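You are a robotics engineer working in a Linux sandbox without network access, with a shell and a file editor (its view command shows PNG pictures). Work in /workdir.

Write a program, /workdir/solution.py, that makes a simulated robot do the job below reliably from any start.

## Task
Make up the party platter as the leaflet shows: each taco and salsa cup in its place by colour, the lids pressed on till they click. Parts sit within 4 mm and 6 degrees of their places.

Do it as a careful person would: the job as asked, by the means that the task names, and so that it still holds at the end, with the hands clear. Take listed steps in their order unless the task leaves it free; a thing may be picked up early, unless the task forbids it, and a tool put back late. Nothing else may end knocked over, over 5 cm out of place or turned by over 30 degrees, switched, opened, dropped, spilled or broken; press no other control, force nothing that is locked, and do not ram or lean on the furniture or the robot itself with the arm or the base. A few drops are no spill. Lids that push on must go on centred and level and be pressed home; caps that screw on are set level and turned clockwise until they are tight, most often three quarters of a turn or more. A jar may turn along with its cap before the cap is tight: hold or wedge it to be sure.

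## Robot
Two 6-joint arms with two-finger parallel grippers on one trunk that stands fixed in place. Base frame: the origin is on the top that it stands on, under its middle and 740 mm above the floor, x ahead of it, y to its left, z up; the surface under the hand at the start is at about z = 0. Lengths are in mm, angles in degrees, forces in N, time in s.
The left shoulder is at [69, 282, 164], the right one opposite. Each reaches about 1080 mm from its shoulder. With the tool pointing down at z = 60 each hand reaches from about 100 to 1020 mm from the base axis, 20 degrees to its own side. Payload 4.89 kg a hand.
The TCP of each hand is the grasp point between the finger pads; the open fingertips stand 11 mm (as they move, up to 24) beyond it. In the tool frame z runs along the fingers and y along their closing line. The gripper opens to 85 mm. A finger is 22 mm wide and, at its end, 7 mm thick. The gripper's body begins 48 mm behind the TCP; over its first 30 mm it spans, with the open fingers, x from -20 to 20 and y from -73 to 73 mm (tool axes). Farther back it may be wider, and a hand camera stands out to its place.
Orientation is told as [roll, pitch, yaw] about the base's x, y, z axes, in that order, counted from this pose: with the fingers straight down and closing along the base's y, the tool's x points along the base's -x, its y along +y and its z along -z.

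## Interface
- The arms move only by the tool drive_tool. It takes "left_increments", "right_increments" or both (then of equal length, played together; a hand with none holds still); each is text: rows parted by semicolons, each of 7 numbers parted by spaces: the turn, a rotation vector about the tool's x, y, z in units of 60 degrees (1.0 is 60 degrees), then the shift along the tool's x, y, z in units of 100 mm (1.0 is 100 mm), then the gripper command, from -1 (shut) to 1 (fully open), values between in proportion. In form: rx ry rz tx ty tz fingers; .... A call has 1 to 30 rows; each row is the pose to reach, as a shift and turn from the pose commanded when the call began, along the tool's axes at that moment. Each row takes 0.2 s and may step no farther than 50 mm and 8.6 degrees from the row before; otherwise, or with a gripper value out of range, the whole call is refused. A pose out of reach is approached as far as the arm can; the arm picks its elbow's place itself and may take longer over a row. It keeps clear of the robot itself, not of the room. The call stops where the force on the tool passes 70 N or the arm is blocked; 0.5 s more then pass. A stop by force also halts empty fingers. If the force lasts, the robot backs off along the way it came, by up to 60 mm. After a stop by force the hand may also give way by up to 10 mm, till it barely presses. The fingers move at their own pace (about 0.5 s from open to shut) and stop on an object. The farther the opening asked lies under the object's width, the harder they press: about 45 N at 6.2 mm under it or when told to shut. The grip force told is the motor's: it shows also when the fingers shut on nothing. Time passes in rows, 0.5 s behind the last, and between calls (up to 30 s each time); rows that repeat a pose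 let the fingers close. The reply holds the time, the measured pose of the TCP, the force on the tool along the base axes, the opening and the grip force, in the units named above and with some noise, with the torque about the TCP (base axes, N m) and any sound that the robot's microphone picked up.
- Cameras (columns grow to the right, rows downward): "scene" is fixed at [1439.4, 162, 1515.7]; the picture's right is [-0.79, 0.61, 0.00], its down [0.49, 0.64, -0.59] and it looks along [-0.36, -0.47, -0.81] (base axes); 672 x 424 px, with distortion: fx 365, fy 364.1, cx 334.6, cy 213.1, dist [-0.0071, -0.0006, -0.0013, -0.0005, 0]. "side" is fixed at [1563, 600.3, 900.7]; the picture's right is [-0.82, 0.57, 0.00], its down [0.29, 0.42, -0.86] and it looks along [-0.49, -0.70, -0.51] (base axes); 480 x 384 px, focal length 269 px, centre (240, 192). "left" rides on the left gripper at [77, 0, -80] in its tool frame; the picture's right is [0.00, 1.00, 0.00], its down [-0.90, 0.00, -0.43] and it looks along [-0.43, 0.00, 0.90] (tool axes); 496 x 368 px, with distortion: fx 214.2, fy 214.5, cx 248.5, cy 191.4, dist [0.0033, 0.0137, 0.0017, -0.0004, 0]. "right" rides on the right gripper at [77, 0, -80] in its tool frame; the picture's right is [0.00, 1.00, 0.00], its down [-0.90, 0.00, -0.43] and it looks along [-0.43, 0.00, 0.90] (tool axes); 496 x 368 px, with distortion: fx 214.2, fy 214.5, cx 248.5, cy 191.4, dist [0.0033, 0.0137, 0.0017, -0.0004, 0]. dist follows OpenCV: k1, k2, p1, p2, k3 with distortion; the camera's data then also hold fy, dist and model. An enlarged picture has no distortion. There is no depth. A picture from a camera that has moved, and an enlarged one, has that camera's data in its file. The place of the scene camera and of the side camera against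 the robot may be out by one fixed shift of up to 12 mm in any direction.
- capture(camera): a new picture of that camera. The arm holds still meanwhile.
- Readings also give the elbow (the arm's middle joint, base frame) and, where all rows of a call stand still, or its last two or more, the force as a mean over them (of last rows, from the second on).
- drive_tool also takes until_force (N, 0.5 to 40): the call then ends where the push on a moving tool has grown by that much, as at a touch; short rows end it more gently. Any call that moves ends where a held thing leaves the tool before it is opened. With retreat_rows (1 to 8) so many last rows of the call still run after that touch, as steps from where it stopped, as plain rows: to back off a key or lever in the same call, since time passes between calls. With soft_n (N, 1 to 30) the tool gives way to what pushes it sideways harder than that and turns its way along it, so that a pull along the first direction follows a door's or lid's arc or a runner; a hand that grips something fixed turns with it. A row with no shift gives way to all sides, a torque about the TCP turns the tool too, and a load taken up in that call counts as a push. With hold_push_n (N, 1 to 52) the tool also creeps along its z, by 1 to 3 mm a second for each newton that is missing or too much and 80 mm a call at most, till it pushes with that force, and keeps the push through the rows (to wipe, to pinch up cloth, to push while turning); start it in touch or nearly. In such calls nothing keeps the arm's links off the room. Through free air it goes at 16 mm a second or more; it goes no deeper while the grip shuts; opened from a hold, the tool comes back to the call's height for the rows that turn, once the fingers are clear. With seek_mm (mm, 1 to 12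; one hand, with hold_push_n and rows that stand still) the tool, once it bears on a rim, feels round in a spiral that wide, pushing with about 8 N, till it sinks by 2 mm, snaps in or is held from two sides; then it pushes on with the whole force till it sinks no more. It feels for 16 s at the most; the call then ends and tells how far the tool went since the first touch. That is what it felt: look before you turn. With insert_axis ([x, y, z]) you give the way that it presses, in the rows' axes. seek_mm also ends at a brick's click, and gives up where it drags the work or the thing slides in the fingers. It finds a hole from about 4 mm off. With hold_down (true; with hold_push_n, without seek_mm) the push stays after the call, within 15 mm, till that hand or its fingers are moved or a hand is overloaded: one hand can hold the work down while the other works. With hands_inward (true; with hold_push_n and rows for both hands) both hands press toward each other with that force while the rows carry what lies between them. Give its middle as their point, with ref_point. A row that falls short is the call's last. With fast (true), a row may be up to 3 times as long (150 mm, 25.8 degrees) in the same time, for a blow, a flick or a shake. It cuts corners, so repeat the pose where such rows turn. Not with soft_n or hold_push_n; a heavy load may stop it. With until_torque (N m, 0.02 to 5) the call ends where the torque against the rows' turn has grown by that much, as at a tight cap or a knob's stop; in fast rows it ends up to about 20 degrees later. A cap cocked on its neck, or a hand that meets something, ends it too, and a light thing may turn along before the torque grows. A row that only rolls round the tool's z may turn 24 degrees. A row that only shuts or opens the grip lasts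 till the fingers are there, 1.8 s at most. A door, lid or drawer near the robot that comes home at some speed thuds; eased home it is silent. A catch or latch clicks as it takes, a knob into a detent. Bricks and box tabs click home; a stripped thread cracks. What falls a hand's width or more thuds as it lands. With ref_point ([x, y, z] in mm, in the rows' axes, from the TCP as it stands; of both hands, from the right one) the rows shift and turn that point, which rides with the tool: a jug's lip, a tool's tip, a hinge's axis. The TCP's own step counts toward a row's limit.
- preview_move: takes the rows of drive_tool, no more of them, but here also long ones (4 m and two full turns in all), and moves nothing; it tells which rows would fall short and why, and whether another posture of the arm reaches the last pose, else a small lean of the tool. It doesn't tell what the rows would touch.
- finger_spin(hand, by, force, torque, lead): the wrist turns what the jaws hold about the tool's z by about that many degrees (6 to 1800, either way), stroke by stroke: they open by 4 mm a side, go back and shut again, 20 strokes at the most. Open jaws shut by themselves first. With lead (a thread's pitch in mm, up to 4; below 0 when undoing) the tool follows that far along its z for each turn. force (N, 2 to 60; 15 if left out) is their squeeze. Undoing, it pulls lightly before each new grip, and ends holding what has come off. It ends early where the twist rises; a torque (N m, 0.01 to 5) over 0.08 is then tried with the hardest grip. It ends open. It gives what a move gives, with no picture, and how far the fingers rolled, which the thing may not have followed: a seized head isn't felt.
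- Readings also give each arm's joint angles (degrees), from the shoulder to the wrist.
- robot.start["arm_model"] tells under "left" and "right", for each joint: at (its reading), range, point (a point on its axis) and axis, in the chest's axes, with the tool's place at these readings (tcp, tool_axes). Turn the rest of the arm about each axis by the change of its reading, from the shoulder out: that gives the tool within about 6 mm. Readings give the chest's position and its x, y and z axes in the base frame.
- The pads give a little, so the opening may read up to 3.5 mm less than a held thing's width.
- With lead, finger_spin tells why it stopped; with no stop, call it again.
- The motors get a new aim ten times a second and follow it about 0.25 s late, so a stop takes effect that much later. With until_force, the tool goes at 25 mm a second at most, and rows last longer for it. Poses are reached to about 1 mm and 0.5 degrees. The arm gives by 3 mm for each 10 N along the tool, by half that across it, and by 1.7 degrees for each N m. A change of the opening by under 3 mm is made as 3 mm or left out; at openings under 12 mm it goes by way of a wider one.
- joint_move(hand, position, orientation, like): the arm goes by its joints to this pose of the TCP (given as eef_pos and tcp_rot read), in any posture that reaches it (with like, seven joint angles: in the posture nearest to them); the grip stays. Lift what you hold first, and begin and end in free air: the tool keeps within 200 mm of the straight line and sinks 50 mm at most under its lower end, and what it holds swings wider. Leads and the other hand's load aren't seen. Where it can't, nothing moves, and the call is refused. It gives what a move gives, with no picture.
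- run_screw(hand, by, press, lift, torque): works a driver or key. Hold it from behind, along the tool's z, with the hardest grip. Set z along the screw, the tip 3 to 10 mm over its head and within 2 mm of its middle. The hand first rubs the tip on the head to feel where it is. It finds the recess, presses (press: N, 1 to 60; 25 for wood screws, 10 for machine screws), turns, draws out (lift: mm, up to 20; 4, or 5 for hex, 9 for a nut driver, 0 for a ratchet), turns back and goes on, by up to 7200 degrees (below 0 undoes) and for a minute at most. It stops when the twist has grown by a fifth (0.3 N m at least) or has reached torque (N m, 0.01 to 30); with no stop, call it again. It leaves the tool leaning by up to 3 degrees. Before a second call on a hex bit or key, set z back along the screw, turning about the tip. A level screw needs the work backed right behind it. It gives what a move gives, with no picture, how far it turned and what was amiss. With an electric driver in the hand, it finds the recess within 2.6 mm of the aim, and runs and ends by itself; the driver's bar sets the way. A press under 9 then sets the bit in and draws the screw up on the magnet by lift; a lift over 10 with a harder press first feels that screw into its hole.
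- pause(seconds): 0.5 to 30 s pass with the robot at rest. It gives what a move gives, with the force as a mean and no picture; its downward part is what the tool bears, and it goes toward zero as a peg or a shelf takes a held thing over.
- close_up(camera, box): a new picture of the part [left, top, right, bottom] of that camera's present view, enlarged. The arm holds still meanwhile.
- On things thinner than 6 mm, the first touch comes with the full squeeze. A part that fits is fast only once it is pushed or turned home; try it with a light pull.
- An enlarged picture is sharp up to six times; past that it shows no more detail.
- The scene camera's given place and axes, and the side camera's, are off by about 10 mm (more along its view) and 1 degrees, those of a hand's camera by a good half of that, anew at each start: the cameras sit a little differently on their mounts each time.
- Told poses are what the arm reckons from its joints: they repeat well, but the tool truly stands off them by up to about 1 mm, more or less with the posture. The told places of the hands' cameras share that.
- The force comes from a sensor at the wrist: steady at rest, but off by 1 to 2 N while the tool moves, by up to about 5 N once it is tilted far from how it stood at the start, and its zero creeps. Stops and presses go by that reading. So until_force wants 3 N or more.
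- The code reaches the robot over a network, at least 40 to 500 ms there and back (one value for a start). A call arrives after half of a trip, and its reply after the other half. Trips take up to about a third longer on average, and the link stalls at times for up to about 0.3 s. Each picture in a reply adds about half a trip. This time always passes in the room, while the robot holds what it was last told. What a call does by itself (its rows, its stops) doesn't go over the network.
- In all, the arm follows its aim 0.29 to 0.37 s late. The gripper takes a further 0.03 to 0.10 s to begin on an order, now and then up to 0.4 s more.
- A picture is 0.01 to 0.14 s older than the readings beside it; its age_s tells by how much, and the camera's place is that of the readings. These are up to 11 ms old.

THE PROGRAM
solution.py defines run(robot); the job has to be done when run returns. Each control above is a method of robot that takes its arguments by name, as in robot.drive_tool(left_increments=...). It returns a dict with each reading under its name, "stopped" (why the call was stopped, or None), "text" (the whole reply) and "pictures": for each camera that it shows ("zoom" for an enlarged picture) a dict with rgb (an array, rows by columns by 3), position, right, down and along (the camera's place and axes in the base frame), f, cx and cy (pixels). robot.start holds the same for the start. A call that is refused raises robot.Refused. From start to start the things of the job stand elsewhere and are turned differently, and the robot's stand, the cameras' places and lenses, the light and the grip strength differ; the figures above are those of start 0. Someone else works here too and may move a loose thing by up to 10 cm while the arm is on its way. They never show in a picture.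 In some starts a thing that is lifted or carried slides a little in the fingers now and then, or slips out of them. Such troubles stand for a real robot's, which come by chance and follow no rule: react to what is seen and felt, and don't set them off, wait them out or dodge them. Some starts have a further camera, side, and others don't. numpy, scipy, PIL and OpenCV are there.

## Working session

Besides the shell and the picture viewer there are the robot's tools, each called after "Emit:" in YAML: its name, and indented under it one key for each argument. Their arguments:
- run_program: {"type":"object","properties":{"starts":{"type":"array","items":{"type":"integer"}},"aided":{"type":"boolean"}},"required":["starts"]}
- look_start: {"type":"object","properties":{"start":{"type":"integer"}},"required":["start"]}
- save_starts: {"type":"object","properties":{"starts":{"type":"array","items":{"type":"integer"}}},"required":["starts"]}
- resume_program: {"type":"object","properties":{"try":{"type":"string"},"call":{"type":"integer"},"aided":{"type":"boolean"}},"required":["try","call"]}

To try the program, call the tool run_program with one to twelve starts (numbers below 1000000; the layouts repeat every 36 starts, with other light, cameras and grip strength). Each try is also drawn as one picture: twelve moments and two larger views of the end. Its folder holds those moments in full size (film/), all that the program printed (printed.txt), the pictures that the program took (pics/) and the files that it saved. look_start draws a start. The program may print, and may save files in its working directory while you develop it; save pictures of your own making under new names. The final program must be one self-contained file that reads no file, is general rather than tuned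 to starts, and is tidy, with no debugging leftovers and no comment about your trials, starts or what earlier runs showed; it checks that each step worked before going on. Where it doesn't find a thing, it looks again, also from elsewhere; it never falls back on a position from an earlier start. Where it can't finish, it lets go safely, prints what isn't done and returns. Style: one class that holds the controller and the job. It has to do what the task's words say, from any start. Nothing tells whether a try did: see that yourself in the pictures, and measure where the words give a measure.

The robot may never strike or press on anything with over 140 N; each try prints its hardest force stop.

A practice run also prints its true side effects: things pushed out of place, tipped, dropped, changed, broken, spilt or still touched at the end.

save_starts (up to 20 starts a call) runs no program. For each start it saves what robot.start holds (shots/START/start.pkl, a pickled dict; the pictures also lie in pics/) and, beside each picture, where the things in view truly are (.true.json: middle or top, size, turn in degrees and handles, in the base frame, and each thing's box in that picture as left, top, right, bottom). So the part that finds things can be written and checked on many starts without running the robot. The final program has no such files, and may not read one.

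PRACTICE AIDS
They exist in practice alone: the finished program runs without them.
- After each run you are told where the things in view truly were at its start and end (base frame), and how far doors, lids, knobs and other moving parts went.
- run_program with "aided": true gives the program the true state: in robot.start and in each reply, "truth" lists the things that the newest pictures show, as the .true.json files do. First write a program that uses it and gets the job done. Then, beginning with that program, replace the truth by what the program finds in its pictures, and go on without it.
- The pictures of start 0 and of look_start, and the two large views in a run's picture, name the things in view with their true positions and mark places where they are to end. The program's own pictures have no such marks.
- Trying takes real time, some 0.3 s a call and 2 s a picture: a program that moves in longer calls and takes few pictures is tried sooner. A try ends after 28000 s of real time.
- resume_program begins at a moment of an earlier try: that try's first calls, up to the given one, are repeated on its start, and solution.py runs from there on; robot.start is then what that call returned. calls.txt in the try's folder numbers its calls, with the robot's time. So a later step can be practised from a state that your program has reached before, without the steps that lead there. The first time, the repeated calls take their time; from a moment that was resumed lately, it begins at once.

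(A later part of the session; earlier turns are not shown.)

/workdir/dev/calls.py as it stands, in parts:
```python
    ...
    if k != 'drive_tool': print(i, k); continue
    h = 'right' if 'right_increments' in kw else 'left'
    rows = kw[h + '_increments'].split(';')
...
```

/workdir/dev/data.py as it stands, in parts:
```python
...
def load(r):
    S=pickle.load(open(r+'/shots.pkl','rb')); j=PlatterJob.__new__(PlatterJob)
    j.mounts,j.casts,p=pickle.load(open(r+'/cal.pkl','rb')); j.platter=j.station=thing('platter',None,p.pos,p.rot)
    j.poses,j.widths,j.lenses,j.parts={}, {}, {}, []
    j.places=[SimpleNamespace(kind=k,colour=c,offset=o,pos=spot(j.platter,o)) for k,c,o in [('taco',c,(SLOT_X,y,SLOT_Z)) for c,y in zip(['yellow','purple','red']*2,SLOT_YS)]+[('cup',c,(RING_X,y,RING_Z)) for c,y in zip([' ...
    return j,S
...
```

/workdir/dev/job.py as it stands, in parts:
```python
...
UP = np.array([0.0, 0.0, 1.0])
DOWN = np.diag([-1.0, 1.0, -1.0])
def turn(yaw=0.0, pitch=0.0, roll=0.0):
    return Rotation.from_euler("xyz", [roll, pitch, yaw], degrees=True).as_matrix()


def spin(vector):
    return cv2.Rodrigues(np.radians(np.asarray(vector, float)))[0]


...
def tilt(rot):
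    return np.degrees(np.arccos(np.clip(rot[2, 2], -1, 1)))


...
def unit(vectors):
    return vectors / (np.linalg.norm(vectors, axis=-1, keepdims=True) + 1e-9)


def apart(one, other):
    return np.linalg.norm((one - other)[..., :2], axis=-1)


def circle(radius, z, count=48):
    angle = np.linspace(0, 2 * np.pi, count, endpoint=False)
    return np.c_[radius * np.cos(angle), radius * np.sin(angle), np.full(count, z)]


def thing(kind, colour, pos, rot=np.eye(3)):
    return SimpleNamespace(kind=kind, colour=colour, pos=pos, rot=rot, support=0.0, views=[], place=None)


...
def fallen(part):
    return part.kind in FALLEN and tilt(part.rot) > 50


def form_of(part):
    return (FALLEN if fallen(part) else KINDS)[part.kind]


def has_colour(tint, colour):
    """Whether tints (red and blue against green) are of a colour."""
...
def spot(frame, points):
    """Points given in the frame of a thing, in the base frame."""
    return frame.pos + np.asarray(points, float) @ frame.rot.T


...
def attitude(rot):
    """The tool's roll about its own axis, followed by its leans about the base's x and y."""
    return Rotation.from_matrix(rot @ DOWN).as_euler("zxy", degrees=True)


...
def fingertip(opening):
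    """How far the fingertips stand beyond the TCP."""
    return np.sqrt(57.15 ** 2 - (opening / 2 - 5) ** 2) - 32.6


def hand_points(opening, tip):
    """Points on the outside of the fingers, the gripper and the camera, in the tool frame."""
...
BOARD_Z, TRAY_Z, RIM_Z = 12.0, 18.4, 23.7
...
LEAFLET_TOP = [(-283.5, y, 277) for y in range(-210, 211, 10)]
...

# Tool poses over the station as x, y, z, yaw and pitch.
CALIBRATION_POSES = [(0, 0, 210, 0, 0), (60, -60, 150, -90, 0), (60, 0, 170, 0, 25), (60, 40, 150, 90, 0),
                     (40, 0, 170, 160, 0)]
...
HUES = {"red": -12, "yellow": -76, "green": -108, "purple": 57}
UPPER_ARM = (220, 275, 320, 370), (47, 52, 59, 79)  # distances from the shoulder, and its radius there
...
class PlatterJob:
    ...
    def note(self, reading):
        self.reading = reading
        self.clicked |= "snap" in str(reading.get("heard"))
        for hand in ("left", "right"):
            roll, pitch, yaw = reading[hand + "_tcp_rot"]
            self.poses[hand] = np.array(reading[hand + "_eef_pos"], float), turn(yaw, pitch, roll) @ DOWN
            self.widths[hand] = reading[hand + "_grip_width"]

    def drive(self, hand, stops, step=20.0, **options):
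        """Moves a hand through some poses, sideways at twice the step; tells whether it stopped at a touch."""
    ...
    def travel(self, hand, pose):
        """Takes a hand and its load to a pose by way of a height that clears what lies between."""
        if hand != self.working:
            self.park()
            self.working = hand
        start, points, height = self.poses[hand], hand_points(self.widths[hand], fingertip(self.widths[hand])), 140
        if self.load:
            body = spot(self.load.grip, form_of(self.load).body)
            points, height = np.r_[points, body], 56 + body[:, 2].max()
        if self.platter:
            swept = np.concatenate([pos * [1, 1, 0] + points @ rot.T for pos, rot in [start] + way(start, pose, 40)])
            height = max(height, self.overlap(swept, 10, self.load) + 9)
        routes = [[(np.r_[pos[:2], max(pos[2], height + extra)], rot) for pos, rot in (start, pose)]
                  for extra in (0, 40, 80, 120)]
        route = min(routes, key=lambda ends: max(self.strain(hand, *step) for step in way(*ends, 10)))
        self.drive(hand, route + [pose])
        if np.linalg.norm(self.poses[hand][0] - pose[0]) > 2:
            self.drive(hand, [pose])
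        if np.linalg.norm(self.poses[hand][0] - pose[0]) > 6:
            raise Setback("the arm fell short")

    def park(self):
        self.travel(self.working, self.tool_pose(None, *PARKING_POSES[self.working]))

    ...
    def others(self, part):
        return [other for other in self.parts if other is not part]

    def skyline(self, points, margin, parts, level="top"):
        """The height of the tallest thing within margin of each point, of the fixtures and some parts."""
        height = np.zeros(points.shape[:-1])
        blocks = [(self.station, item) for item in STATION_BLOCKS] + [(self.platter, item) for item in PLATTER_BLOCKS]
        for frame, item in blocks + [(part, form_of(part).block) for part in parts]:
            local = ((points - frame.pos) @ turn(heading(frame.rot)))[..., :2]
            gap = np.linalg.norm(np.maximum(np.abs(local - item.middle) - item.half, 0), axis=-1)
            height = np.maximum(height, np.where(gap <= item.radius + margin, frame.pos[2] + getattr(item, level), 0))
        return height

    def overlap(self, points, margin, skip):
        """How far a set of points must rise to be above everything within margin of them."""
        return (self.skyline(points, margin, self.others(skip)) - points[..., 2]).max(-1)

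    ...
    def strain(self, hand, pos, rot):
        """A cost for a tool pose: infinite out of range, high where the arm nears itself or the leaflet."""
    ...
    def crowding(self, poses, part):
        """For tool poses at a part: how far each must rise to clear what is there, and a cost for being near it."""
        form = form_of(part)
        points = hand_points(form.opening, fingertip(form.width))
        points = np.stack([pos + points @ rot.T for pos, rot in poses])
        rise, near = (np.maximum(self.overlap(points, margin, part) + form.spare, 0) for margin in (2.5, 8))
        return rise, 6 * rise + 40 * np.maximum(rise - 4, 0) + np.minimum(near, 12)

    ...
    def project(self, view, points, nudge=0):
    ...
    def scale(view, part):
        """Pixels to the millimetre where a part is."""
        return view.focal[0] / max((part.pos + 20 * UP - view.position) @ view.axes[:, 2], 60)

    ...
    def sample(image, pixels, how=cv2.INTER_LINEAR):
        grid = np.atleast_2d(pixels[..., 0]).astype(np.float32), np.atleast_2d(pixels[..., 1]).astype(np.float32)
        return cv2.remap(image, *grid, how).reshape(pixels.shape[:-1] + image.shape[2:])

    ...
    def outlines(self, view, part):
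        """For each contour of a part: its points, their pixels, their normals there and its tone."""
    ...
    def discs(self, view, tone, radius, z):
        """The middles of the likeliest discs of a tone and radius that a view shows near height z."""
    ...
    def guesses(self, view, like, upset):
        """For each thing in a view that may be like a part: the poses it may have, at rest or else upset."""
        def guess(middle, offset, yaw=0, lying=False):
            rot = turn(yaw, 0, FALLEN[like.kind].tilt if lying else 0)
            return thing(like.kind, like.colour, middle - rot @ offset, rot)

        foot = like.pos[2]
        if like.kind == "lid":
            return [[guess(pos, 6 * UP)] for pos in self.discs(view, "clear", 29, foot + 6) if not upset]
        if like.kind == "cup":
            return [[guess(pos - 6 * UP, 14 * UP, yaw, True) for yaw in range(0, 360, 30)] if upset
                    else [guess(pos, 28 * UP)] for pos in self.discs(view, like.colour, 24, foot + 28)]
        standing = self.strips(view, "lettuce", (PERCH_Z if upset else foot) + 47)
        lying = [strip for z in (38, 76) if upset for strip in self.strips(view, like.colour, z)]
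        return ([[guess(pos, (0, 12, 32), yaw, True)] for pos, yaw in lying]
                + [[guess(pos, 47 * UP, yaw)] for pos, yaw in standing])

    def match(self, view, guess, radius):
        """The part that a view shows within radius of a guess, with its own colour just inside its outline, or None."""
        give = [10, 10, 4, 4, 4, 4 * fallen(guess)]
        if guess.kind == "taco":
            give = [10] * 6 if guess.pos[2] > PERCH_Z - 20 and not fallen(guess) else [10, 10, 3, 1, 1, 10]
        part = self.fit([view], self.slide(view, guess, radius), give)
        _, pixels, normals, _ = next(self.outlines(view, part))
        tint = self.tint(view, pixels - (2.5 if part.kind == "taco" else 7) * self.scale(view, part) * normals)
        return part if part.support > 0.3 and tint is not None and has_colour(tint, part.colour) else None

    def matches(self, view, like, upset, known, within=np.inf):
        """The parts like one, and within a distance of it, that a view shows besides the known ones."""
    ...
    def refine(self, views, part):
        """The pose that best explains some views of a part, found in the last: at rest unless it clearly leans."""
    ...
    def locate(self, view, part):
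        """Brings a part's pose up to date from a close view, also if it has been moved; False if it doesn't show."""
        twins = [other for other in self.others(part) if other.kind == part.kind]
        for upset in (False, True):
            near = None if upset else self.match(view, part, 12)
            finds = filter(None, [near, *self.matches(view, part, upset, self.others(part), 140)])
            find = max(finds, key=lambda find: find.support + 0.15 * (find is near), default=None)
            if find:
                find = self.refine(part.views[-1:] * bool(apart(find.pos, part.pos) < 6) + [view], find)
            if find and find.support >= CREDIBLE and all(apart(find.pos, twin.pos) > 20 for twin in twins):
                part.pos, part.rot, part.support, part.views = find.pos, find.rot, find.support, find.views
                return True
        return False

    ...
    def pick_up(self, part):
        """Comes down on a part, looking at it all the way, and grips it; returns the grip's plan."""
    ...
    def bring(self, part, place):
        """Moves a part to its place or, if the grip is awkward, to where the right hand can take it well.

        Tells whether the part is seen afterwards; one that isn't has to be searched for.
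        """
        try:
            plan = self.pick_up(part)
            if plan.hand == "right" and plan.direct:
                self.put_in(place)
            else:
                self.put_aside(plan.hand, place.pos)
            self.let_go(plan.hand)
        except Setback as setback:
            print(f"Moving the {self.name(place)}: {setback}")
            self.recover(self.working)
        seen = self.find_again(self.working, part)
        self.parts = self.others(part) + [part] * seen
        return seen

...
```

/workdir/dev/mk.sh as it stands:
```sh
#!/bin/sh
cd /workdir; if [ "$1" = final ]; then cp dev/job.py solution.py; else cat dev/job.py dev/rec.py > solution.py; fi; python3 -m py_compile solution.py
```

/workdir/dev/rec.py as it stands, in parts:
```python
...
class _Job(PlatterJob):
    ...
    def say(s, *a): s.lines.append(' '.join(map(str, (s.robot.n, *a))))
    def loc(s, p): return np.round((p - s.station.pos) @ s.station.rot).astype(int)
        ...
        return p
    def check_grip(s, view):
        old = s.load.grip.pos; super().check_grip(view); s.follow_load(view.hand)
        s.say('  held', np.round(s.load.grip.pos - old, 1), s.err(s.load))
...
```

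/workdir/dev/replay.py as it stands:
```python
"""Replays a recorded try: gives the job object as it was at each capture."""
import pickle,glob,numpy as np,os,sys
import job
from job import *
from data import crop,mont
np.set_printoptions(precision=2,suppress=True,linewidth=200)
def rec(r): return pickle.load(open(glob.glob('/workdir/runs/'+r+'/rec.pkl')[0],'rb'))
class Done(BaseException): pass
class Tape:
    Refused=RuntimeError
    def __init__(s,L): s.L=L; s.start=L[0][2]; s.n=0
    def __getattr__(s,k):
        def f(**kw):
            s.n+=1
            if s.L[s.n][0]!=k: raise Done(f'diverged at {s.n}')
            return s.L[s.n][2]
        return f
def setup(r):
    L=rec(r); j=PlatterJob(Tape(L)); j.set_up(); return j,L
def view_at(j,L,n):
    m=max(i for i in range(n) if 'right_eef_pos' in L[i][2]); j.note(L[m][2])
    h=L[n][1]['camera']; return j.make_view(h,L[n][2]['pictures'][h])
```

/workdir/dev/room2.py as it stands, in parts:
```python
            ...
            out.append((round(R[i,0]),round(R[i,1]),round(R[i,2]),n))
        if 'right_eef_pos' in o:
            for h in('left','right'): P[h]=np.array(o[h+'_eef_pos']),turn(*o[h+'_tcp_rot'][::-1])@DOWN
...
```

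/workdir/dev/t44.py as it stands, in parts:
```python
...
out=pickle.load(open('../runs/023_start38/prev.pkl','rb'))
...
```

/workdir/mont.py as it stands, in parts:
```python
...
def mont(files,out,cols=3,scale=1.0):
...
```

View /workdir/v.png

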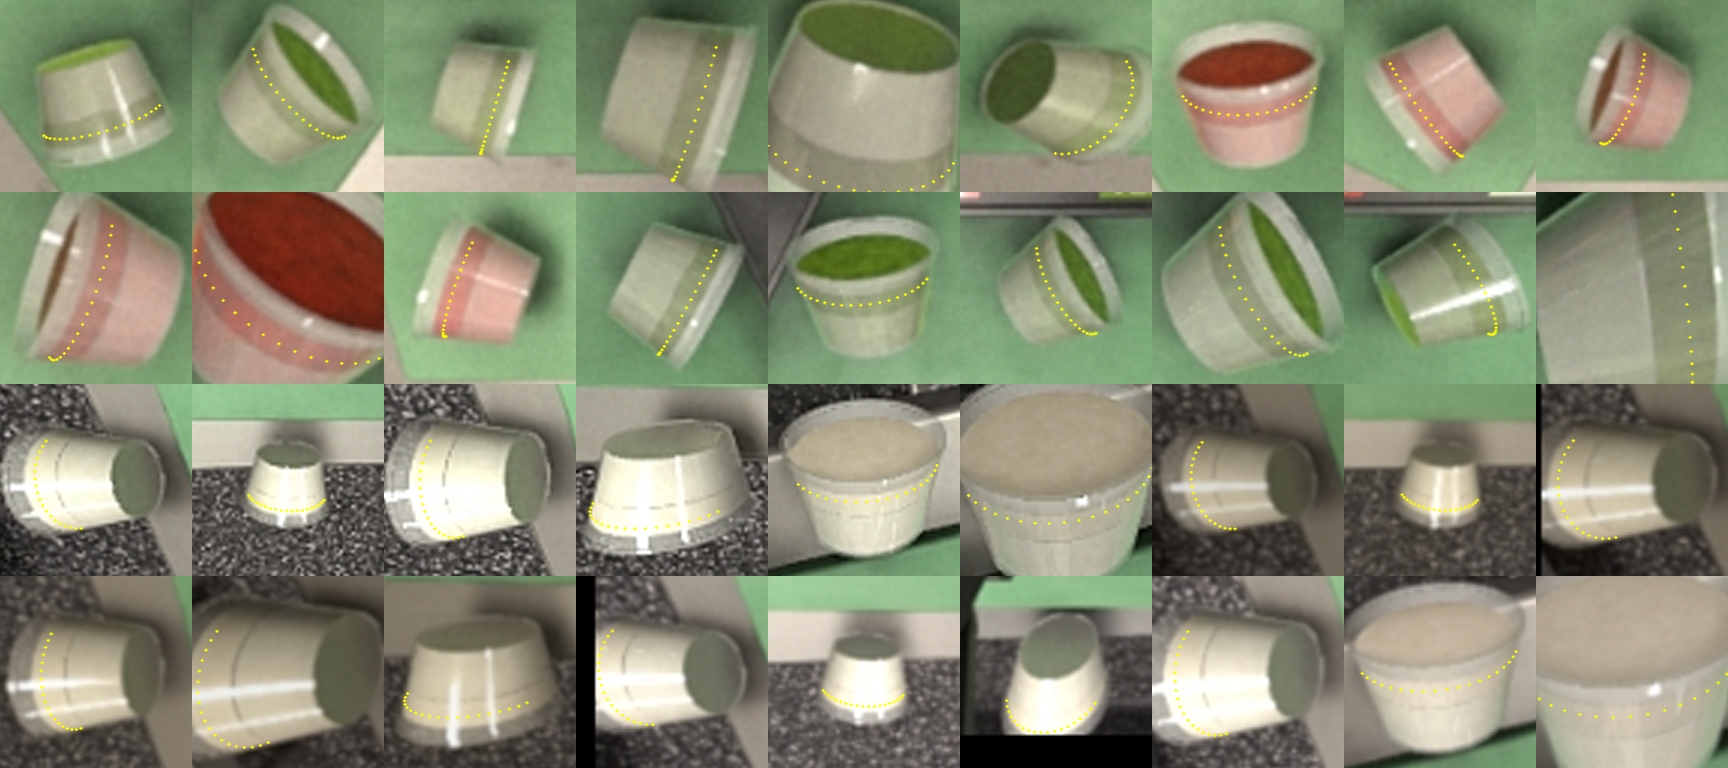

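```bash
cd /workdir/dev && cat > ed5.py <<'E'
s=open('job_v9.py').read()
def rep(a,b):
    global s
    assert s.count(a)==1,(s.count(a),a); s=s.replace(a,b)
rep('''        if like.kind == "cup":
            return [[guess(pos - 6 * UP, 14 * UP, yaw, True) for yaw in range(0, 360, 30)] if upset
                    else [guess(pos, 28 * UP)] for pos in self.discs(view, like.colour, 24, foot + 28)]
''','''        if like.kind == "cup" and upset:
            return [[guess(pos - 6 * UP, 14 * UP, yaw, True) for yaw in range(0, 360, 30)]
                    for tone in sorted({like.colour, "white"}) for pos in self.discs(view, tone, 24, BOARD_Z + 28)]
        if like.kind == "cup":
            return [[guess(pos, 28 * UP)] for pos in self.discs(view, like.colour, 24, foot + 28)]
''')
rep('''    def match(self, view, guess, radius):
        """The part that a view shows within radius of a guess, with its own colour just inside its outline, or None."""
''','''    def shows_colour(self, view, part):
        """Whether a part has its colour just inside its outline; a fallen cup shows it faintly, through its wall."""
        if part.kind == "cup" and fallen(part):
            band = spot(part, circle(23.5, 23))
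            pixels, gain = self.project(view, band[band[:, 2] > band[:, 2].mean() + 8]), 4 if part.colour in HUES else 1
        else:
            _, pixels, normals, _ = next(self.outlines(view, part))
            pixels, gain = pixels - (2.5 if part.kind == "taco" else 7) * self.scale(view, part) * normals, 1
        tint = self.tint(view, pixels)
        return tint is not None and has_colour(gain * tint, part.colour)

    def match(self, view, guess, radius):
        """The part that a view shows within radius of a guess, or None."""
''')
rep('''        _, pixels, normals, _ = next(self.outlines(view, part))
        tint = self.tint(view, pixels - (2.5 if part.kind == "taco" else 7) * self.scale(view, part) * normals)
        return part if part.support > 0.3 and tint is not None and has_colour(tint, part.colour) else None
''','''        return part if part.support > 0.3 and self.shows_colour(view, part) else None
''')
rep('''        start, points, height = self.poses[hand], hand_points(self.widths[hand], fingertip(self.widths[hand])), 140
        if self.load:
            body = spot(self.load.grip, form_of(self.load).body)
            points, height = np.r_[points, body], 56 + body[:, 2].max()
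''','''        start, points = self.poses[hand], self.bulk(hand)
        height = 56 + points[:, 2].max() if self.load else 140
''')
rep('''    def park(self):
''','''    def draw_in(self, hand):
        """Takes a load from near the table's edge inward, as low as it can, so that it can't fall to the floor."""
        pos, rot = self.poses[hand]
        points, choices = pos + self.bulk(hand) @ rot.T, []
        if self.exposure(self.load.pos) < 5:
            return
        for shift in np.concatenate([circle(radius, 0, 16) for radius in (20, 40, 60, 80)]):
            swept = np.concatenate([points + share * shift for share in np.linspace(0, 1, 6)])
            rise = self.overlap(swept, 4, self.load) + 5
            cost = 2 * self.exposure(self.load.pos + shift) + rise + 0.1 * np.linalg.norm(shift)
            choices.append((cost + self.strain(hand, pos + shift + rise * UP, rot), max(rise, 3) * UP, shift))
        _, rise, shift = min(choices, key=lambda choice: choice[0])
        self.drive(hand, [(pos + rise, rot), (pos + rise + shift, rot)], 6)

    def park(self):
''')
rep('''    def skyline(self, points''','''    def bulk(self, hand):
        """Points on the outside of a hand and its load, in the tool frame."""
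        points = hand_points(self.widths[hand], fingertip(self.widths[hand]))
        return np.r_[points, spot(self.load.grip, form_of(self.load).body)] if self.load else points

    def exposure(self, pos):
        """How far a point lies outside the area in which a part that falls stays on the table."""
        x, y, _ = (pos - self.station.pos) @ self.station.rot
        return max(x - SAFE_X, 0) + max(SAFE_Y - y, 0)

    def skyline(self, points''')
rep('''
# Tool poses over the station''','''SAFE_X, SAFE_Y = 170, -350  # well inside the board at the front and on the right, where the table ends too

# Tool poses over the station''')
rep('''            plan = self.pick_up(part)
            if plan.hand''','''            plan = self.pick_up(part)
            self.draw_in(plan.hand)
            if plan.hand''')
open('job.py','w').write(s)
E
python3 ed5.py && python3 unused.py && cat > t54.py <<'E'
from replay import *
import time
for r,col,pos,rot,ns in pickle.load(open('fallen.pkl','rb')):
    j,L=setup(r); out=[]; t0=time.time()
    truth=thing('cup',col,pos,rot); C=spot(truth,16.5*UP)
    for n in ns:
        v=view_at(j,L,n); like=thing('cup',col,BOARD_Z*UP)
        F=[j.refine([v],m) for m in j.matches(v,like,True,[])]
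        good=[f for f in F if apart(spot(f,16.5*UP),C)<6 and f.rot[:,2]@rot[:,2]>0.97]
        bad=[f for f in F if not any(f is g for g in good) and f.support>0.35]
        out.append('%s'%('%.2f'%max(g.support for g in good) if good else '--')+''.join('[%.2f d%d]'%(b.support,apart(spot(b,16.5*UP),C)) for b in bad))
    print(r,col,' '.join(out),'%.1fs/view'%((time.time()-t0)/len(ns)))
E
python3 t54.py
```

```text
unused global run
unused function __init__
attributes never read ['floor', 'top']
long []
043_start62 green 0.73 0.73 0.60 0.65 -- 0.53[0.36 d287] 0.57[0.43 d282] 0.47 -- 0.55[0.40 d368][0.39 d212] --[0.35 d9] -- 1.1s/view
043_start62 red 0.73 0.63 0.61 0.71 0.76 0.69 0.53 0.54 0.57 0.9s/view
043_start65 green 0.79 -- 0.63 0.83 --[0.43 d317][0.43 d317] 0.63 0.85[0.38 d301][0.39 d229] 0.71[0.40 d292] 0.69 0.64 0.51[0.45 d340][0.38 d198] 0.60 1.1s/view
042_start32 red 0.68 0.71 0.69 0.70 -- -- 1.0s/view
042_start68 red --[0.45 d9][0.44 d10] 0.67 0.59 0.66 0.67 0.63 1.2s/view
017_start10 white 0.54 -- --[0.38 d6][0.36 d265][0.41 d318] 0.55 0.61 0.66 -- 0.6s/view
030_start82 white -- -- 0.45[0.39 d325] --[0.41 d6] 0.46 0.52 -- 0.48[0.51 d236][0.38 d221][0.35 d237] 0.61 0.58 0.62 0.6s/view
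021_start46 white -- 0.54 -- 0.34[0.35 d177] 0.58 0.55 -- 0.5s/view
```

```bash
cd /workdir/dev && cat > t55.py <<'E'
from replay import *
import time,collections
tot=collections.Counter()
for r,col,pos,rot,ns in pickle.load(open('fallen.pkl','rb')):
    j,L=setup(r); out=[]
    truth=thing('cup',col,pos,rot); C=spot(truth,16.5*UP)
    for n in ns:
        v=view_at(j,L,n)
        if np.linalg.norm(v.position-C)>270: continue
        res=''
        for dy in (0,30,-45,90,180):
            R=turn(dy)@rot; p=thing('cup',col,C+[4,-4,0]-R@(16.5*UP),R); j.parts=[p]
            ok=j.locate(v,p); d=apart(spot(p,16.5*UP),C); a=np.degrees(np.arccos(np.clip(p.rot[:,2]@rot[:,2],-1,1)))
            k='-' if not ok else '+' if d<4 and a<12 else 'X'
            tot[k]+=1; res+=k+('(%.2f d%d a%d)'%(p.support,d,a) if k=='X' else '')
        out.append('%d:%s'%(np.linalg.norm(v.position-C),res))
    print(r,col,' '.join(out))
print(tot)
E
python3 t55.py
```

```text
043_start62 green 236:+++++ 225:+++++ 186:+++++ 149:----- 231:+++++
043_start62 red 222:+++++ 234:+++++ 266:+++++ 181:+++++ 129:+++X(0.41 d2 a88)+ 218:X(0.61 d4 a4)++++
043_start65 green 230:+++++ 222:+---- 260:+++++ 176:+++++ 171:+++++ 215:+++++ 268:+++++ 188:+++++
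042_start32 red 
042_start68 red 
017_start10 white 203:+++++ 153:+++++ 130:+----
030_start82 white 205:+++++ 153:+++++ 130:+++++
021_start46 white 205:+++++ 152:+++++ 128:+----
Counter({'+': 121, '-': 17, 'X': 2})
```

```bash
cd /workdir/dev && cat >> ed5.py <<'E'
rep('''        for upset in (False, True):
            near = None if upset else self.match(view, part, 12)
            finds = filter(None, [near, *self.matches(view, part, upset, self.others(part), 140)])
            find = max(finds, key=lambda find: find.support + 0.15 * (find is near), default=None)
''','''        for searches in [(False, True)] if fallen(part) else [(False,), (True,)]:
            near = None if searches[0] else self.match(view, part, 12)
            finds = [find for upset in searches for find in self.matches(view, part, upset, self.others(part), 140)]
            find = max(filter(None, [near] + finds), key=lambda one: one.support + 0.15 * (one is near), default=None)
''')
open('job.py','w').write(s)
E
python3 ed5.py && python3 unused.py && python3 t55.py | tail -9 && cd .. && python3 - <<'E'
s=open('dev/rec.py').read()
if 'def draw_in' not in s:
    s=s.replace("    def check_grip(s, view):","""    def draw_in(s, hand):
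        a = s.poses[hand][0]; n = s.robot.n; e = s.exposure(s.load.pos)
        try: super().draw_in(hand)
        finally:
            if s.robot.n > n: s.say('draw_in', s.load.kind, s.loc(a), 'exp %.0f' % e, np.round(s.poses[hand][0] - a))
    def check_grip(s, view):""")
    open('dev/rec.py','w').write(s)
E
sh dev/mk.sh
```

```text
unused global run
unused function __init__
attributes never read ['floor', 'top']
long []
043_start62 green 236:+++++ 225:+++++ 186:+++++ 149:----- 231:++++-
043_start62 red 222:+++++ 234:+++++ 266:+++++ 181:+++++ 129:+++++ 218:X(0.61 d4 a4)++++
043_start65 green 230:+++++ 222:+---- 260:+++++ 176:+++++ 171:+++++ 215:+++++ 268:+++++ 188:+++++
042_start32 red 
042_start68 red 
017_start10 white 203:+++++ 153:+++++ 130:+----
030_start82 white 205:+++++ 153:+++++ 130:+++++
021_start46 white 205:+++++ 152:+++++ 128:+----
Counter({'+': 121, '-': 18, 'X': 1})
```

Emit:
run_program:
  starts: [32,35,118]
  aided: true

```text
start 32: the program ran to its end; ended at 900 s after 462 calls; force stops 0; side effects: none; picture: runs/044_start32/film.png
truly, at the start (base frame, mm): party platter middle [489.0, -80.0, 37.0], turned 89.0 degrees; yellow taco middle [397.0, -383.0, 43.0], turned 179.0 degrees; purple taco middle [531.0, 224.0, 43.0], turned 179.0 degrees; red taco middle [411.0, 227.0, 43.0], turned 179.0 degrees; yellow taco middle [517.0, -386.0, 43.0], turned 179.0 degrees; purple taco middle [457.0, -384.0, 43.0], turned 179.0 degrees; red taco middle [471.0, 226.0, 43.0], turned 179.0 degrees; red salsa cup middle [726.0, -448.0, 22.0], turned -80.0 degrees; green salsa cup middle [680.0, -192.0, 29.0], turned 124.0 degrees; white salsa cup middle [643.0, -329.0, 29.0], turned 89.0 degrees; cup lid middle [664.0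, -33.0, 18.0], turned -49.0 degrees; cup lid middle [674.0, 66.0, 18.0], turned 49.0 degrees; cup lid middle [656.0, 246.0, 18.0], turned 89.0 degrees; green prep board middle [429.0, -79.0, 6.0], turned 89.0 degrees; taco rail middle [457.0, -384.0, 34.0], turned 179.0 degrees; taco rail middle [471.0, 226.0, 34.0], turned 179.0 degrees
truly, at the end (base frame, mm): party platter middle [489.0, -80.0, 37.0], turned 89.0 degrees; yellow taco middle [442.0, -229.0, 50.0], turned 89.0 degrees; purple taco middle [448.0, 11.0, 50.0], turned 88.0 degrees; red taco middle [449.0, 70.0, 50.0], turned 88.0 degrees; yellow taco middle [447.0, -49.0, 50.0], turned 89.0 degrees; purple taco middle [442.0, -170.0, 50.0], turned 89.0 degrees; red taco middle [445.0, -109.0, 50.0], turned 88.0 degrees; red salsa cup middle [552.0, -181.0, 36.0], turned -47.0 degrees; green salsa cup middle [553.0, -83.0, 36.0], turned 123.0 degrees; white salsa cup middle [556.0, 18.0, 36.0], turned 87.0 degrees; cup lid middle [553.0, -83.0, 53.0], turned -50.0 degrees; cup lid middle [556.0, 18.0, 53.0], turned 48.0 degrees; cup lid middle [552.0, -181.0, 53.0], turned 131.0 degrees; taco rail middle [457.0, -384.0, 34.0], turned 179.0 degrees; loose red shirt middle [378.0, 497.0, 44.0], its own corners (two of the hem, then the upper outer ends) [[473.0, 506.0, 5.0], [368.0, 478.0, 2.0], [459.0, 626.0, 12.0], [448.0, 437.0, 1.0]], the middle of its top edge [267.0, 530.0, 5.0], 12% lying open; green prep board middle [429.0, -79.0, 6.0], turned 89.0 degrees
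39 survey 1 missing [[], [], []]
!!! LEANT 136 the right upper arm leant on something, up to 9 N  [748.0, -451.1, 126.9] [-33.0, -25.9, -153.6]
Moving the red cup: neither hand can get at it
150   locate cup red False [ 228 -373   18] d0.0 s0.52 T77 err[-3.1 -3.9  0.1] T77/78
Moving the red cup: neither hand can get at it
167   locate cup red False [ 232 -364   18] d0.0 s0.54 T81 err[ 2.5 -0.8 -0.8] T80/78
173   locate cup red False [ 229 -366   12] d0.0 s0.47 T72 err[-1.1 -0.9 -4.6] T71/78
Moving the red cup: it isn't where it was seen
175   locate cup red False [ 229 -366   12] d0.0 s0.47 T72 err[-1.1 -0.9 -4.6] T71/78
197 survey 2 missing [[], [], []]
Moving the red cup: neither hand can get at it
206   locate cup red False [ 226 -371   17] d0.0 s0.61 T77 err[-4.9 -2.9 -0.9] T77/78
209   locate cup red False [ 226 -371   17] d0.0 s0.61 T77 err[-4.9 -2.9 -0.9] T77/78
218   locate cup red False [ 232 -363   18] d0.0 s0.51 T81 err[ 2.2 -0.4 -0.9] T80/78
224   locate cup red False [ 229 -366   12] d0.0 s0.48 T71 err[-1.7 -1.  -4.9] T71/78
Moving the red cup: it isn't where it was seen
Moving the red cup: neither hand can get at it
245 survey 3 missing [[], [], []]
259   locate cup red False [ 229 -366   12] d0.0 s0.47 T71 err[-1.4 -0.8 -4.8] T71/78
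Moving the red cup: it isn't where it was seen
Moving the red cup: neither hand can get at it
280   locate cup red False [ 233 -370   18] d0.0 s0.41 T77 err[ 2.5 -3.   0.2] T77/78
Moving the red cup: it isn't where it was seen
296 grip right yaw -159 lean 45 cost 344 w 49.1 f 18.1 [-19.8   0.   41.6]
The platter is made up.
t 899.9 calls 462

start 35: the program ran to its end; ended at 600 s after 304 calls; force stops 0; side effects: none; picture: runs/044_start35/film.png
truly, at the start (base frame, mm): party platter middle [500.0, -70.0, 37.0], turned 90.0 degrees; yellow taco middle [352.0, -416.0, 41.0], turned 19.0 degrees; purple taco middle [535.0, 235.0, 43.0], turned -180.0 degrees; red taco middle [415.0, 235.0, 43.0], turned -180.0 degrees; yellow taco middle [535.0, -375.0, 43.0], turned -180.0 degrees; purple taco middle [475.0, -375.0, 43.0], turned -180.0 degrees; red taco middle [475.0, 235.0, 43.0], turned -180.0 degrees; red salsa cup middle [674.0, -452.0, 29.0], turned -98.0 degrees; green salsa cup middle [672.0, -210.0, 29.0], turned -111.0 degrees; white salsa cup middle [680.0, -360.0, 29.0], turned -83.0 degrees; cup lid middle [707.0, 43.0, 18.0], turned 177.0 degrees; cup lid middle [641.0, 192.0, 18.0], turned -46.0 degrees; cup lid middle [664.0, 310.0, 18.0], turned -83.0 degrees; taco rail middle [475.0, 235.0, 34.0], turned -180.0 degrees; green prep board middle [440.0, -70.0, 6.0], turned 90.0 degrees; platter leaflet middle [273.0, -70.0, 145.0], turned 90.0 degrees
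truly, at the end (base frame, mm): party platter middle [500.0, -70.0, 37.0], turned 90.0 degrees; yellow taco middle [457.0, -41.0, 50.0], turned 90.0 degrees; purple taco middle [458.0, 19.0, 50.0], turned 90.0 degrees; red taco middle [458.0, 79.0, 50.0], turned 90.0 degrees; yellow taco middle [457.0, -220.0, 50.0], turned 90.0 degrees; purple taco middle [457.0, -160.0, 50.0], turned 90.0 degrees; red taco middle [457.0, -100.0, 50.0], turned 90.0 degrees; red salsa cup middle [565.0, -171.0, 36.0], turned -100.0 degrees; green salsa cup middle [565.0, -70.0, 36.0], turned -111.0 degrees; white salsa cup middle [565.0, 29.0, 36.0], turned -84.0 degrees; cup lid middle [565.0, -171.0, 53.0], turned 177.0 degrees; cup lid middle [565.0, -70.0, 53.0], turned -1.0 degrees; cup lid middle [565.0, 29.0, 53.0], turned -38.0 degrees; taco rail middle [475.0, -375.0, 34.0], turned -180.0 degrees; loose red shirt middle [378.0, 497.0, 44.0], its own corners (two of the hem, then the upper outer ends) [[473.0, 507.0, 5.0], [368.0, 478.0, 2.0], [458.0, 627.0, 12.0], [448.0, 438.0, 1.0]], the middle of its top edge [267.0, 530.0, 5.0], 12% lying open; green prep board middle [440.0, -70.0, 6.0], turned 90.0 degrees
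39 survey 1 missing [[], [], []]
156   locate cup green True [ 158 -193   12] d55.1 s0.75 T0 err[-0.6 -0.1 -0.2] T0/0
The platter is made up.
t 599.9 calls 304

start 118: the program ran to its end; ended at 679 s after 322 calls; force stops 0; side effects: none; picture: runs/044_start118/film.png
truly, at the start (base frame, mm): party platter middle [494.0, -69.0, 37.0], turned 88.0 degrees; yellow taco middle [399.0, -371.0, 43.0], turned 178.0 degrees; purple taco middle [539.0, 235.0, 43.0], turned 178.0 degrees; red taco middle [420.0, 239.0, 43.0], turned 178.0 degrees; yellow taco middle [519.0, -375.0, 43.0], turned 178.0 degrees; purple taco middle [459.0, -373.0, 43.0], turned 178.0 degrees; red taco middle [479.0, 237.0, 43.0], turned 178.0 degrees; red salsa cup middle [643.0, -429.0, 29.0], turned -128.0 degrees; green salsa cup middle [659.0, -146.0, 29.0], turned 33.0 degrees; white salsa cup middle [729.0, -330.0, 22.0], turned 37.0 degrees; cup lid middle [702.0, 82.0, 18.0], turned -141.0 degrees; cup lid middle [616.0, 162.0, 18.0], turned -9.0 degrees; cup lid middle [634.0, 337.0, 13.0], turned -108.0 degrees; taco rail middle [479.0, 237.0, 34.0], turned 178.0 degrees; loose red shirt middle [378.0, 497.0, 44.0], its own corners (two of the hem, then the upper outer ends) [[473.0, 506.0, 5.0], [368.0, 478.0, 2.0], [459.0, 626.0, 12.0], [448.0, 437.0, 1.0]], the middle of its top edge [267.0, 530.0, 5.0], 12% lying open; taco rail middle [459.0, -373.0, 34.0], turned 178.0 degrees
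truly, at the end (base frame, mm): party platter middle [494.0, -69.0, 37.0], turned 88.0 degrees; yellow taco middle [447.0, -218.0, 50.0], turned 88.0 degrees; purple taco middle [454.0, 23.0, 50.0], turned 88.0 degrees; red taco middle [456.0, 82.0, 50.0], turned 88.0 degrees; yellow taco middle [452.0, -37.0, 50.0], turned 88.0 degrees; purple taco middle [448.0, -157.0, 50.0], turned 88.0 degrees; red taco middle [451.0, -97.0, 50.0], turned 88.0 degrees; red salsa cup middle [556.0, -171.0, 36.0], turned -130.0 degrees; green salsa cup middle [558.0, -71.0, 36.0], turned 31.0 degrees; white salsa cup middle [563.0, 29.0, 36.0], turned -19.0 degrees; cup lid middle [556.0, -171.0, 53.0], turned -99.0 degrees; cup lid middle [558.0, -71.0, 53.0], turned -40.0 degrees; cup lid middle [563.0, 29.0, 53.0], turned -65.0 degrees; taco rail middle [459.0, -373.0, 34.0], turned 178.0 degrees; loose red shirt middle [378.0, 497.0, 44.0], its own corners (two of the hem, then the upper outer ends) [[473.0, 506.0, 5.0], [368.0, 478.0, 2.0], [459.0, 626.0, 12.0], [448.0, 437.0, 1.0]], the middle of its top edge [267.0, 530.0, 5.0], 12% lying open; green prep board middle [434.0, -67.0, 6.0], turned 88.0 degrees
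39 survey 1 missing [[], [], []]
176 grip right yaw 175 lean 90 cost 97 w 51.2 f 16.7 [-31.3  -0.   11.3]
285 grip left yaw 90 lean -15 cost 69 w 57.5 f 17.2 [ 0.3  0.  21.4]
The platter is made up.
t 678.6 calls 322
```

```bash
cd /workdir && sh dev/mk.sh final; grep -n "draw_in" runs/044*/log.txt; awk '$1>=132 && $1<=152' runs/044_start32/log.txt; awk '$1>=288 && $1<=312' runs/044_start32/log.txt; cat kin.py | head -60; cd dev; cat > t56.py <<'E'
from replay import *
j,L=setup('044_start32')
r,col,pos,rot,ns=[d for d in pickle.load(open('fallen.pkl','rb')) if d[0]=='042_start32'][0]
part=thing('cup','red',pos,rot); j.parts=[part]; form=form_of(part)
def room(hand,pos,rot,self=j):
    side=-1; base = np.array([60, 420 * side, 164])
    wrist = pos - 242 * rot[:, 2] - base
    swing = np.arctan2(wrist[1], wrist[0]) + side * np.arcsin(133.7 / max(np.hypot(*wrist[:2]), 134))
    ahead, across = turn(np.degrees(swing)).T[:2]
    link = unit(np.cross(rot[:, 2], across)); bend = wrist - 100 * link
    out, up = bend @ ahead, bend[2]; span = np.hypot(out, up)
    if span>815: return (np.nan,)*4
    slope = np.arctan2(up, out) + np.arccos((425 ** 2 + span ** 2 - 392 ** 2) / (2 * 425 * span))
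    edge, upper_arm = spot(self.station, LEAFLET_TOP) - base, np.cos(slope) * ahead + np.sin(slope) * UP
    gaps = np.linalg.norm([np.cross(edge + side * 138 * across, upper_arm), edge - bend], axis=-1)
    g=gaps[0] - np.interp(edge @ upper_arm, *UPPER_ARM)
    return g.min(), attitude(rot)[0]-np.degrees(swing), (edge@upper_arm)[g.argmin()], up
if __name__=='__main__':
  for yaw in (45,60,75,90,105,120,135,225,240,255,270,285,300,315):
    row=[]
    for lean in (-135,-120,-105,-90,-75,-60,-45,45,60,75,90,105,120,135):
        R=part.rot@turn(yaw)@turn(0,lean)@DOWN; sl=tilt(R@DOWN)
        if sl>60: continue
        P=spot(part,form.bearing*UP)+(form.bite-fingertip(form.width))*R[:,2]
        a,b=room('right',P,R),room('right',P+85*UP,R)
        row.append('L%d s%d r%.0f/%.0f j%.0f c%.0f'%(lean,sl,a[0],b[0],a[1],j.crowding([(P,R)],part)[0][0]))
    print(yaw,'%.2f'%R[2,1],' | '.join(row))
E
python3 t56.py
```

```text
runs/044_start118/log.txt:86:146 draw_in cup [ 160 -355   55] exp 5 [ 8. 18.  5.]
runs/044_start118/log.txt:105:177 draw_in cup [ 255 -252   36] exp 57 [-60.  -0.  17.]
runs/044_start118/log.txt:131:214 draw_in lid [201 158  33] exp 31 [-37.  16.   6.]
runs/044_start32/log.txt:171:297 draw_in cup [ 270 -366   42] exp 71 [-14.  15.   3.]
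runs/044_start32/log.txt:179:312 draw_in cup [ 194 -108   54] exp 23 [-40.  -0.   5.]
runs/044_start32/log.txt:214:371 draw_in lid [181 150  33] exp 11 [-14.  14.   5.]
runs/044_start35/log.txt:86:145 draw_in cup [ 175 -381   55] exp 35 [-42.  43.   5.]
runs/044_start35/log.txt:107:180 draw_in cup [ 180 -289   55] exp 10 [-14.  13.   6.]
runs/044_start35/log.txt:126:203 draw_in lid [206 114  32] exp 36 [-37.  15.   6.]
133   platter True [0.1 0.1 0. ] s0.65
133   locate taco red True [-43 -30  20] d0.3 s0.83 T0 err[-0.3 -0.2 -0.6] T0/0 y0
133 seated True [-0.1 -0.4 -0.6]
133   locate taco yellow True [-43  30  21] d0.3 s0.80 T0 err[-1.  -0.2  0.1] T0/0 y-0
133 seated True [-0.3 -0.4  0.1]
135   platter True [ 0.  -0.2  0. ] s0.66
135   locate taco purple True [-44  90  21] d0.2 s0.64 T0 err[-1.   0.1 -0. ] T0/0 y0
135 seated True [-0.7 -0.1 -0. ]
135   locate taco red True [-43 149  21] d0.2 s0.80 T0 err[-0.3  0.5 -0.3] T0/0 y0
135 seated True [-0.5 -0.7 -0.3]
137   locate cup red True [ 232 -363   18] d1.4 s0.60 T77 err[ 2.5 -0.8  0.1] T77/78
139   locate cup red True [ 232 -364   18] d0.4 s0.53 T80 err[ 2.3 -0.4 -0.9] T80/78
141   locate cup red True [ 232 -364   18] d0.1 s0.52 T81 err[ 2.4 -0.3 -0.9] T80/78
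143   locate cup red True [ 232 -364   18] d0.9 s0.52 T77 err[ 2.7 -0.2  0.3] T77/78
145   locate cup red True [ 232 -364   19] d0.4 s0.47 T80 err[ 2.5 -0.5 -0.5] T79/78
148   locate cup red True [ 228 -373   18] d9.3 s0.52 T77 err[-3.1 -3.9  0.1] T77/78
150   locate cup red False [ 228 -373   18] d0.0 s0.52 T77 err[-3.1 -3.9  0.1] T77/78
288   locate cup red True [ 232 -364   18] d0.3 s0.53 T81 err[ 2.3 -0.6 -1. ] T81/78
290   locate cup red True [ 233 -365   18] d0.9 s0.52 T77 err[ 2.7 -0.2  0.3] T77/78
292   locate cup red True [ 232 -364   18] d1.2 s0.54 T80 err[ 2.3 -0.6 -0.8] T80/78
295   locate cup red True [ 230 -362   19] d2.8 s0.50 T80 err[ 0.1 -0.1 -0.2] T80/78
296 grip right yaw -159 lean 45 cost 344 w 49.1 f 18.1 [-19.8   0.   41.6]
297 draw_in cup [ 270 -366   42] exp 71 [-14.  15.   3.]
299   down right [155 -40  12] True dz 3.6 True
302   locate cup red True [159 -41  12] d3.0 s0.96 T0 err[-0.7 -0.7 -0. ] T0/0
302 seated False [96.2 56.6 -7. ]
305   locate cup green True [ 194 -108   12] d0.2 s0.58 T0 err[-0.3 -0.3 -0.1] T0/0
307   locate cup green True [ 194 -108   12] d0.1 s0.73 T0 err[-0.4 -0.3 -0.2] T0/0
310   locate cup green True [ 193 -108   12] d0.3 s0.73 T0 err[-0.6 -0.1 -0.2] T0/0
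311 grip right yaw 0 lean 0 cost -12 w 50.4 f 17.8 [ 0.1 -0.  42.6]
312 draw_in cup [ 194 -108   54] exp 23 [-40.  -0.   5.]
import numpy as np
from scipy.spatial.transform import Rotation as Rot
R0=np.diag([-1.,1.,-1.])
def rpy(r=0,p=0,y=0): return Rot.from_euler('xyz',[r,p,y],degrees=True).as_matrix()@R0
def upper(side,p,R):
    """side=-1 right, +1 left"""
    base=np.array([60,420*side,164.]); w=np.array(p)-242*R[:,2]-base
    j1=np.arctan2(w[1],w[0])+side*np.arcsin(133.7/np.hypot(w[0],w[1]))
    f=np.array([np.cos(j1),np.sin(j1),0]); n=np.array([-np.sin(j1),np.cos(j1),0])
    a=np.cross(R[:,2],n); a/=np.linalg.norm(a)
    w1=w-100*a; r,h=w1@f,w1[2]; d=np.hypot(r,h)
    el=np.arctan2(h,r)+np.arccos(np.clip((425**2+d*d-392**2)/(2*425*d),-1,1))
    sh=base-side*138*n
    return sh,f*np.cos(el)+np.array([0,0,np.sin(el)]),np.degrees(j1),90-np.degrees(el),d
def clear(side,p,R,P=(500,-70),yaw=0,xt=-323.5):
    sh,u,j1,tilt,d=upper(side,p,R); a=np.radians(yaw)
    y=np.linspace(-210,210,85); E=np.stack([P[0]+xt*np.cos(a)-y*np.sin(a),P[1]+xt*np.sin(a)+y*np.cos(a),277+0*y],1)-sh
    return np.linalg.norm(E-np.outer(E@u,u),axis=1).min(),j1,tilt
if __name__=='__main__':
    print(upper(-1,[542.5,-143.4,319.6],rpy())[2:],upper(1,[597,321.4,303.7],rpy())[2:])
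    P=np.array([500,-70,0])
    for d,R in [([200,-305,150],rpy(0,-20,140)),([160,-305,100],rpy(0,-40,140)),([35,-405,110],rpy(0,-30,90)),([35,-305,130],rpy(0,25,0)),([130,88,70],rpy(0,-25,0)),([207,88,90],rpy(0,15,0)),([130,0,90],rpy(0,-35,140))]:
        print(d,np.round(clear(-1,P+d,R),1))
    print()
    for p in [(709,-400,45),(706,-191,45),(700,-300,45),(660,-300,45),(600,-400,45),(566,-170,45),(566,30,45),(535,-375,70),(744,-323,30)]:
        print(p,np.round(clear(-1,p,rpy()),1),[round(clear(-1,p,rpy(0,-t,0))[0]) for t in (10,20,30)])
    for p in [(668,-327,45),(635,-407,45),(596,-517,45),(690,-400,45),(500,-460,70)]:
        print(18,p,np.round(clear(-1,p,rpy(),(485,-152),-4),1),[round(clear(-1,p,rpy(0,-t,0),(485,-152),-4)[0]) for t in (10,20,30)])
    for p in [(566,-170,60),(560,-255,60),(707,0,30),(700,280,30),(640,400,30),(455,-100,70)]:
        print('L',p,np.round(clear(1,p,rpy()),1))
45 0.69 L45 s49 r-18/-30 j151 c13 | L60 s44 r-43/-27 j159 c12 | L75 s43 r-23/-3 j171 c11 | L90 s45 r-17/8 j-175 c12 | L105 s52 r-26/5 j-161 c14
60 0.48 L45 s41 r-23/-32 j166 c7 | L60 s32 r-36/-23 j172 c6 | L75 s28 r-18/0 j180 c4 | L90 s31 r-10/12 j-171 c6 | L105 s40 r-15/12 j-162 c7 | L120 s51 r-27/-0 j-153 c8
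75 0.25 L45 s34 r-20/-27 j181 c0 | L60 s22 r-29/-21 j184 c0 | L75 s14 r-16/-2 j-171 c0 | L90 s19 r-8/10 j-166 c0 | L105 s31 r-10/11 j-161 c0 | L120 s44 r-17/2 j-156 c0 | L135 s58 r-9/-10 j-151 c0
90 -0.01 L45 s32 r-11/-18 j-165 c0 | L60 s17 r-22/-20 j-164 c0 | L75 s2 r-15/-6 j-162 c0 | L90 s12 r-9/4 j-160 c0 | L105 s27 r-8/6 j-159 c0 | L120 s42 r-9/1 j-157 c0 | L135 s57 r2/-5 j-156 c0
105 -0.26 L45 s35 r0/-6 j-152 c0 | L60 s22 r-12/-15 j-152 c0 | L75 s15 r-11/-8 j-153 c0 | L90 s19 r-7/-1 j-155 c0 | L105 s31 r-4/1 j203 c0 | L120 s44 r1/0 j201 c0 | L135 s59 r14/2 j198 c0
120 -0.49 L45 s41 r14/8 j-137 c8 | L60 s33 r1/-4 j-140 c6 | L75 s29 r-1/-4 j-144 c4 | L90 s32 r1/-1 j-150 c6 | L105 s40 r5/2 j204 c8 | L120 s51 r12/4 j197 c8
135 -0.69 L45 s50 r30/26 j-122 c14 | L60 s45 r17/10 j-126 c12 | L75 s44 r12/6 j-134 c11 | L90 s46 r12/6 j-145 c13 | L105 s52 r15/8 j202 c14
225 -0.69 L-105 s52 r-26/5 j19 c14 | L-90 s45 r-17/8 j5 c12 | L-75 s43 r-23/-3 j-9 c11 | L-60 s44 r-43/-27 j-21 c12 | L-45 s49 r-18/-30 j-29 c13
240 -0.48 L-120 s51 r-27/-0 j27 c8 | L-105 s40 r-15/12 j18 c7 | L-90 s31 r-10/12 j9 c6 | L-75 s28 r-18/0 j-0 c4 | L-60 s32 r-36/-23 j-8 c6 | L-45 s41 r-23/-32 j-14 c7
255 -0.25 L-135 s58 r-9/-10 j29 c30 | L-120 s44 r-17/2 j24 c0 | L-105 s31 r-10/11 j19 c0 | L-90 s19 r-8/10 j14 c0 | L-75 s14 r-16/-2 j9 c0 | L-60 s22 r-29/-21 j4 c0 | L-45 s34 r-20/-27 j1 c0
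270 0.01 L-135 s57 r2/-5 j24 c25 | L-120 s42 r-9/1 j23 c0 | L-105 s27 r-8/6 j21 c0 | L-90 s12 r-9/4 j20 c0 | L-75 s2 r-15/-6 j18 c0 | L-60 s17 r-22/-20 j16 c0 | L-45 s32 r-11/-18 j15 c0
285 0.26 L-135 s59 r14/2 j18 c31 | L-120 s44 r1/0 j21 c0 | L-105 s31 r-4/1 j23 c0 | L-90 s19 r-7/-1 j25 c0 | L-75 s15 r-11/-8 j27 c0 | L-60 s22 r-12/-15 j28 c0 | L-45 s35 r0/-6 j28 c0
300 0.49 L-120 s51 r12/4 j17 c8 | L-105 s40 r5/2 j24 c8 | L-90 s32 r1/-1 j30 c6 | L-75 s29 r-1/-4 j36 c4 | L-60 s33 r1/-4 j40 c6 | L-45 s41 r14/8 j43 c8
315 0.69 L-105 s52 r15/8 j22 c14 | L-90 s46 r12/6 j35 c13 | L-75 s44 r12/6 j46 c11 | L-60 s45 r17/10 j54 c12 | L-45 s50 r30/26 j58 c14
```

```bash
cd /workdir/dev && cat > t57.py <<'E'
from t56 import *
import t56
# path of call 136
m=max(i for i in range(136) if 'right_eef_pos' in L[i][2]); j.note(L[m][2]); base,axes=j.poses['right']
out=[]
for row in L[136][1]['right_increments'].split(';'):
    v=np.array(row.split(),float); P=base+axes@v[3:6]*100; R=axes@spin(v[:3]*60); out.append('%.0f'%room('right',P,R)[0])
print('room along 136:',' '.join(out))
ims=[]
for r in ('044_start32','044_start118','018_start18','018_start24','044_start35'):
    jj,LL=setup(r)
    ns=[n for n in range(20,42) if LL[n][0]=='capture' and LL[n][1]['camera']=='right']
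    for n in ns[-3:][::2]:
        v=view_at(jj,LL,n)
        xs,ys=np.arange(140,300,.5),np.arange(-470,-270,.5)
        G=np.stack(np.meshgrid(xs,ys,[0.],indexing='ij'),-1)[:,:,0]
        im=np.uint8(jj.sample(v.rgb,jj.project(v,spot(jj.station,G)))[...,::-1]).copy()
        for x in (210,230,250,270): cv2.line(im,(0,int((x-140)*2)),(30,int((x-140)*2)),(0,255,255)); cv2.putText(im,str(x),(32,int((x-140)*2)+4),0,.4,(0,255,255))
        for y in (-390,-410,-430,-450): cv2.line(im,(int((y+470)*2),0),(int((y+470)*2),30),(0,255,255)); cv2.putText(im,str(-y),(int((y+470)*2)-12,42),0,.4,(0,255,255))
        ims.append(im)
mont(ims[::2]+ims[1::2],'/workdir/v.png',5,0.85)
E
python3 t57.py
```

```text
room along 136: 118 113 109 104 98 93 87 81 75 68 62 55 48 41 33 26 18 11 3 -4 -11 -17 -21 -23 -21 -17 -11 -3 6 7
```

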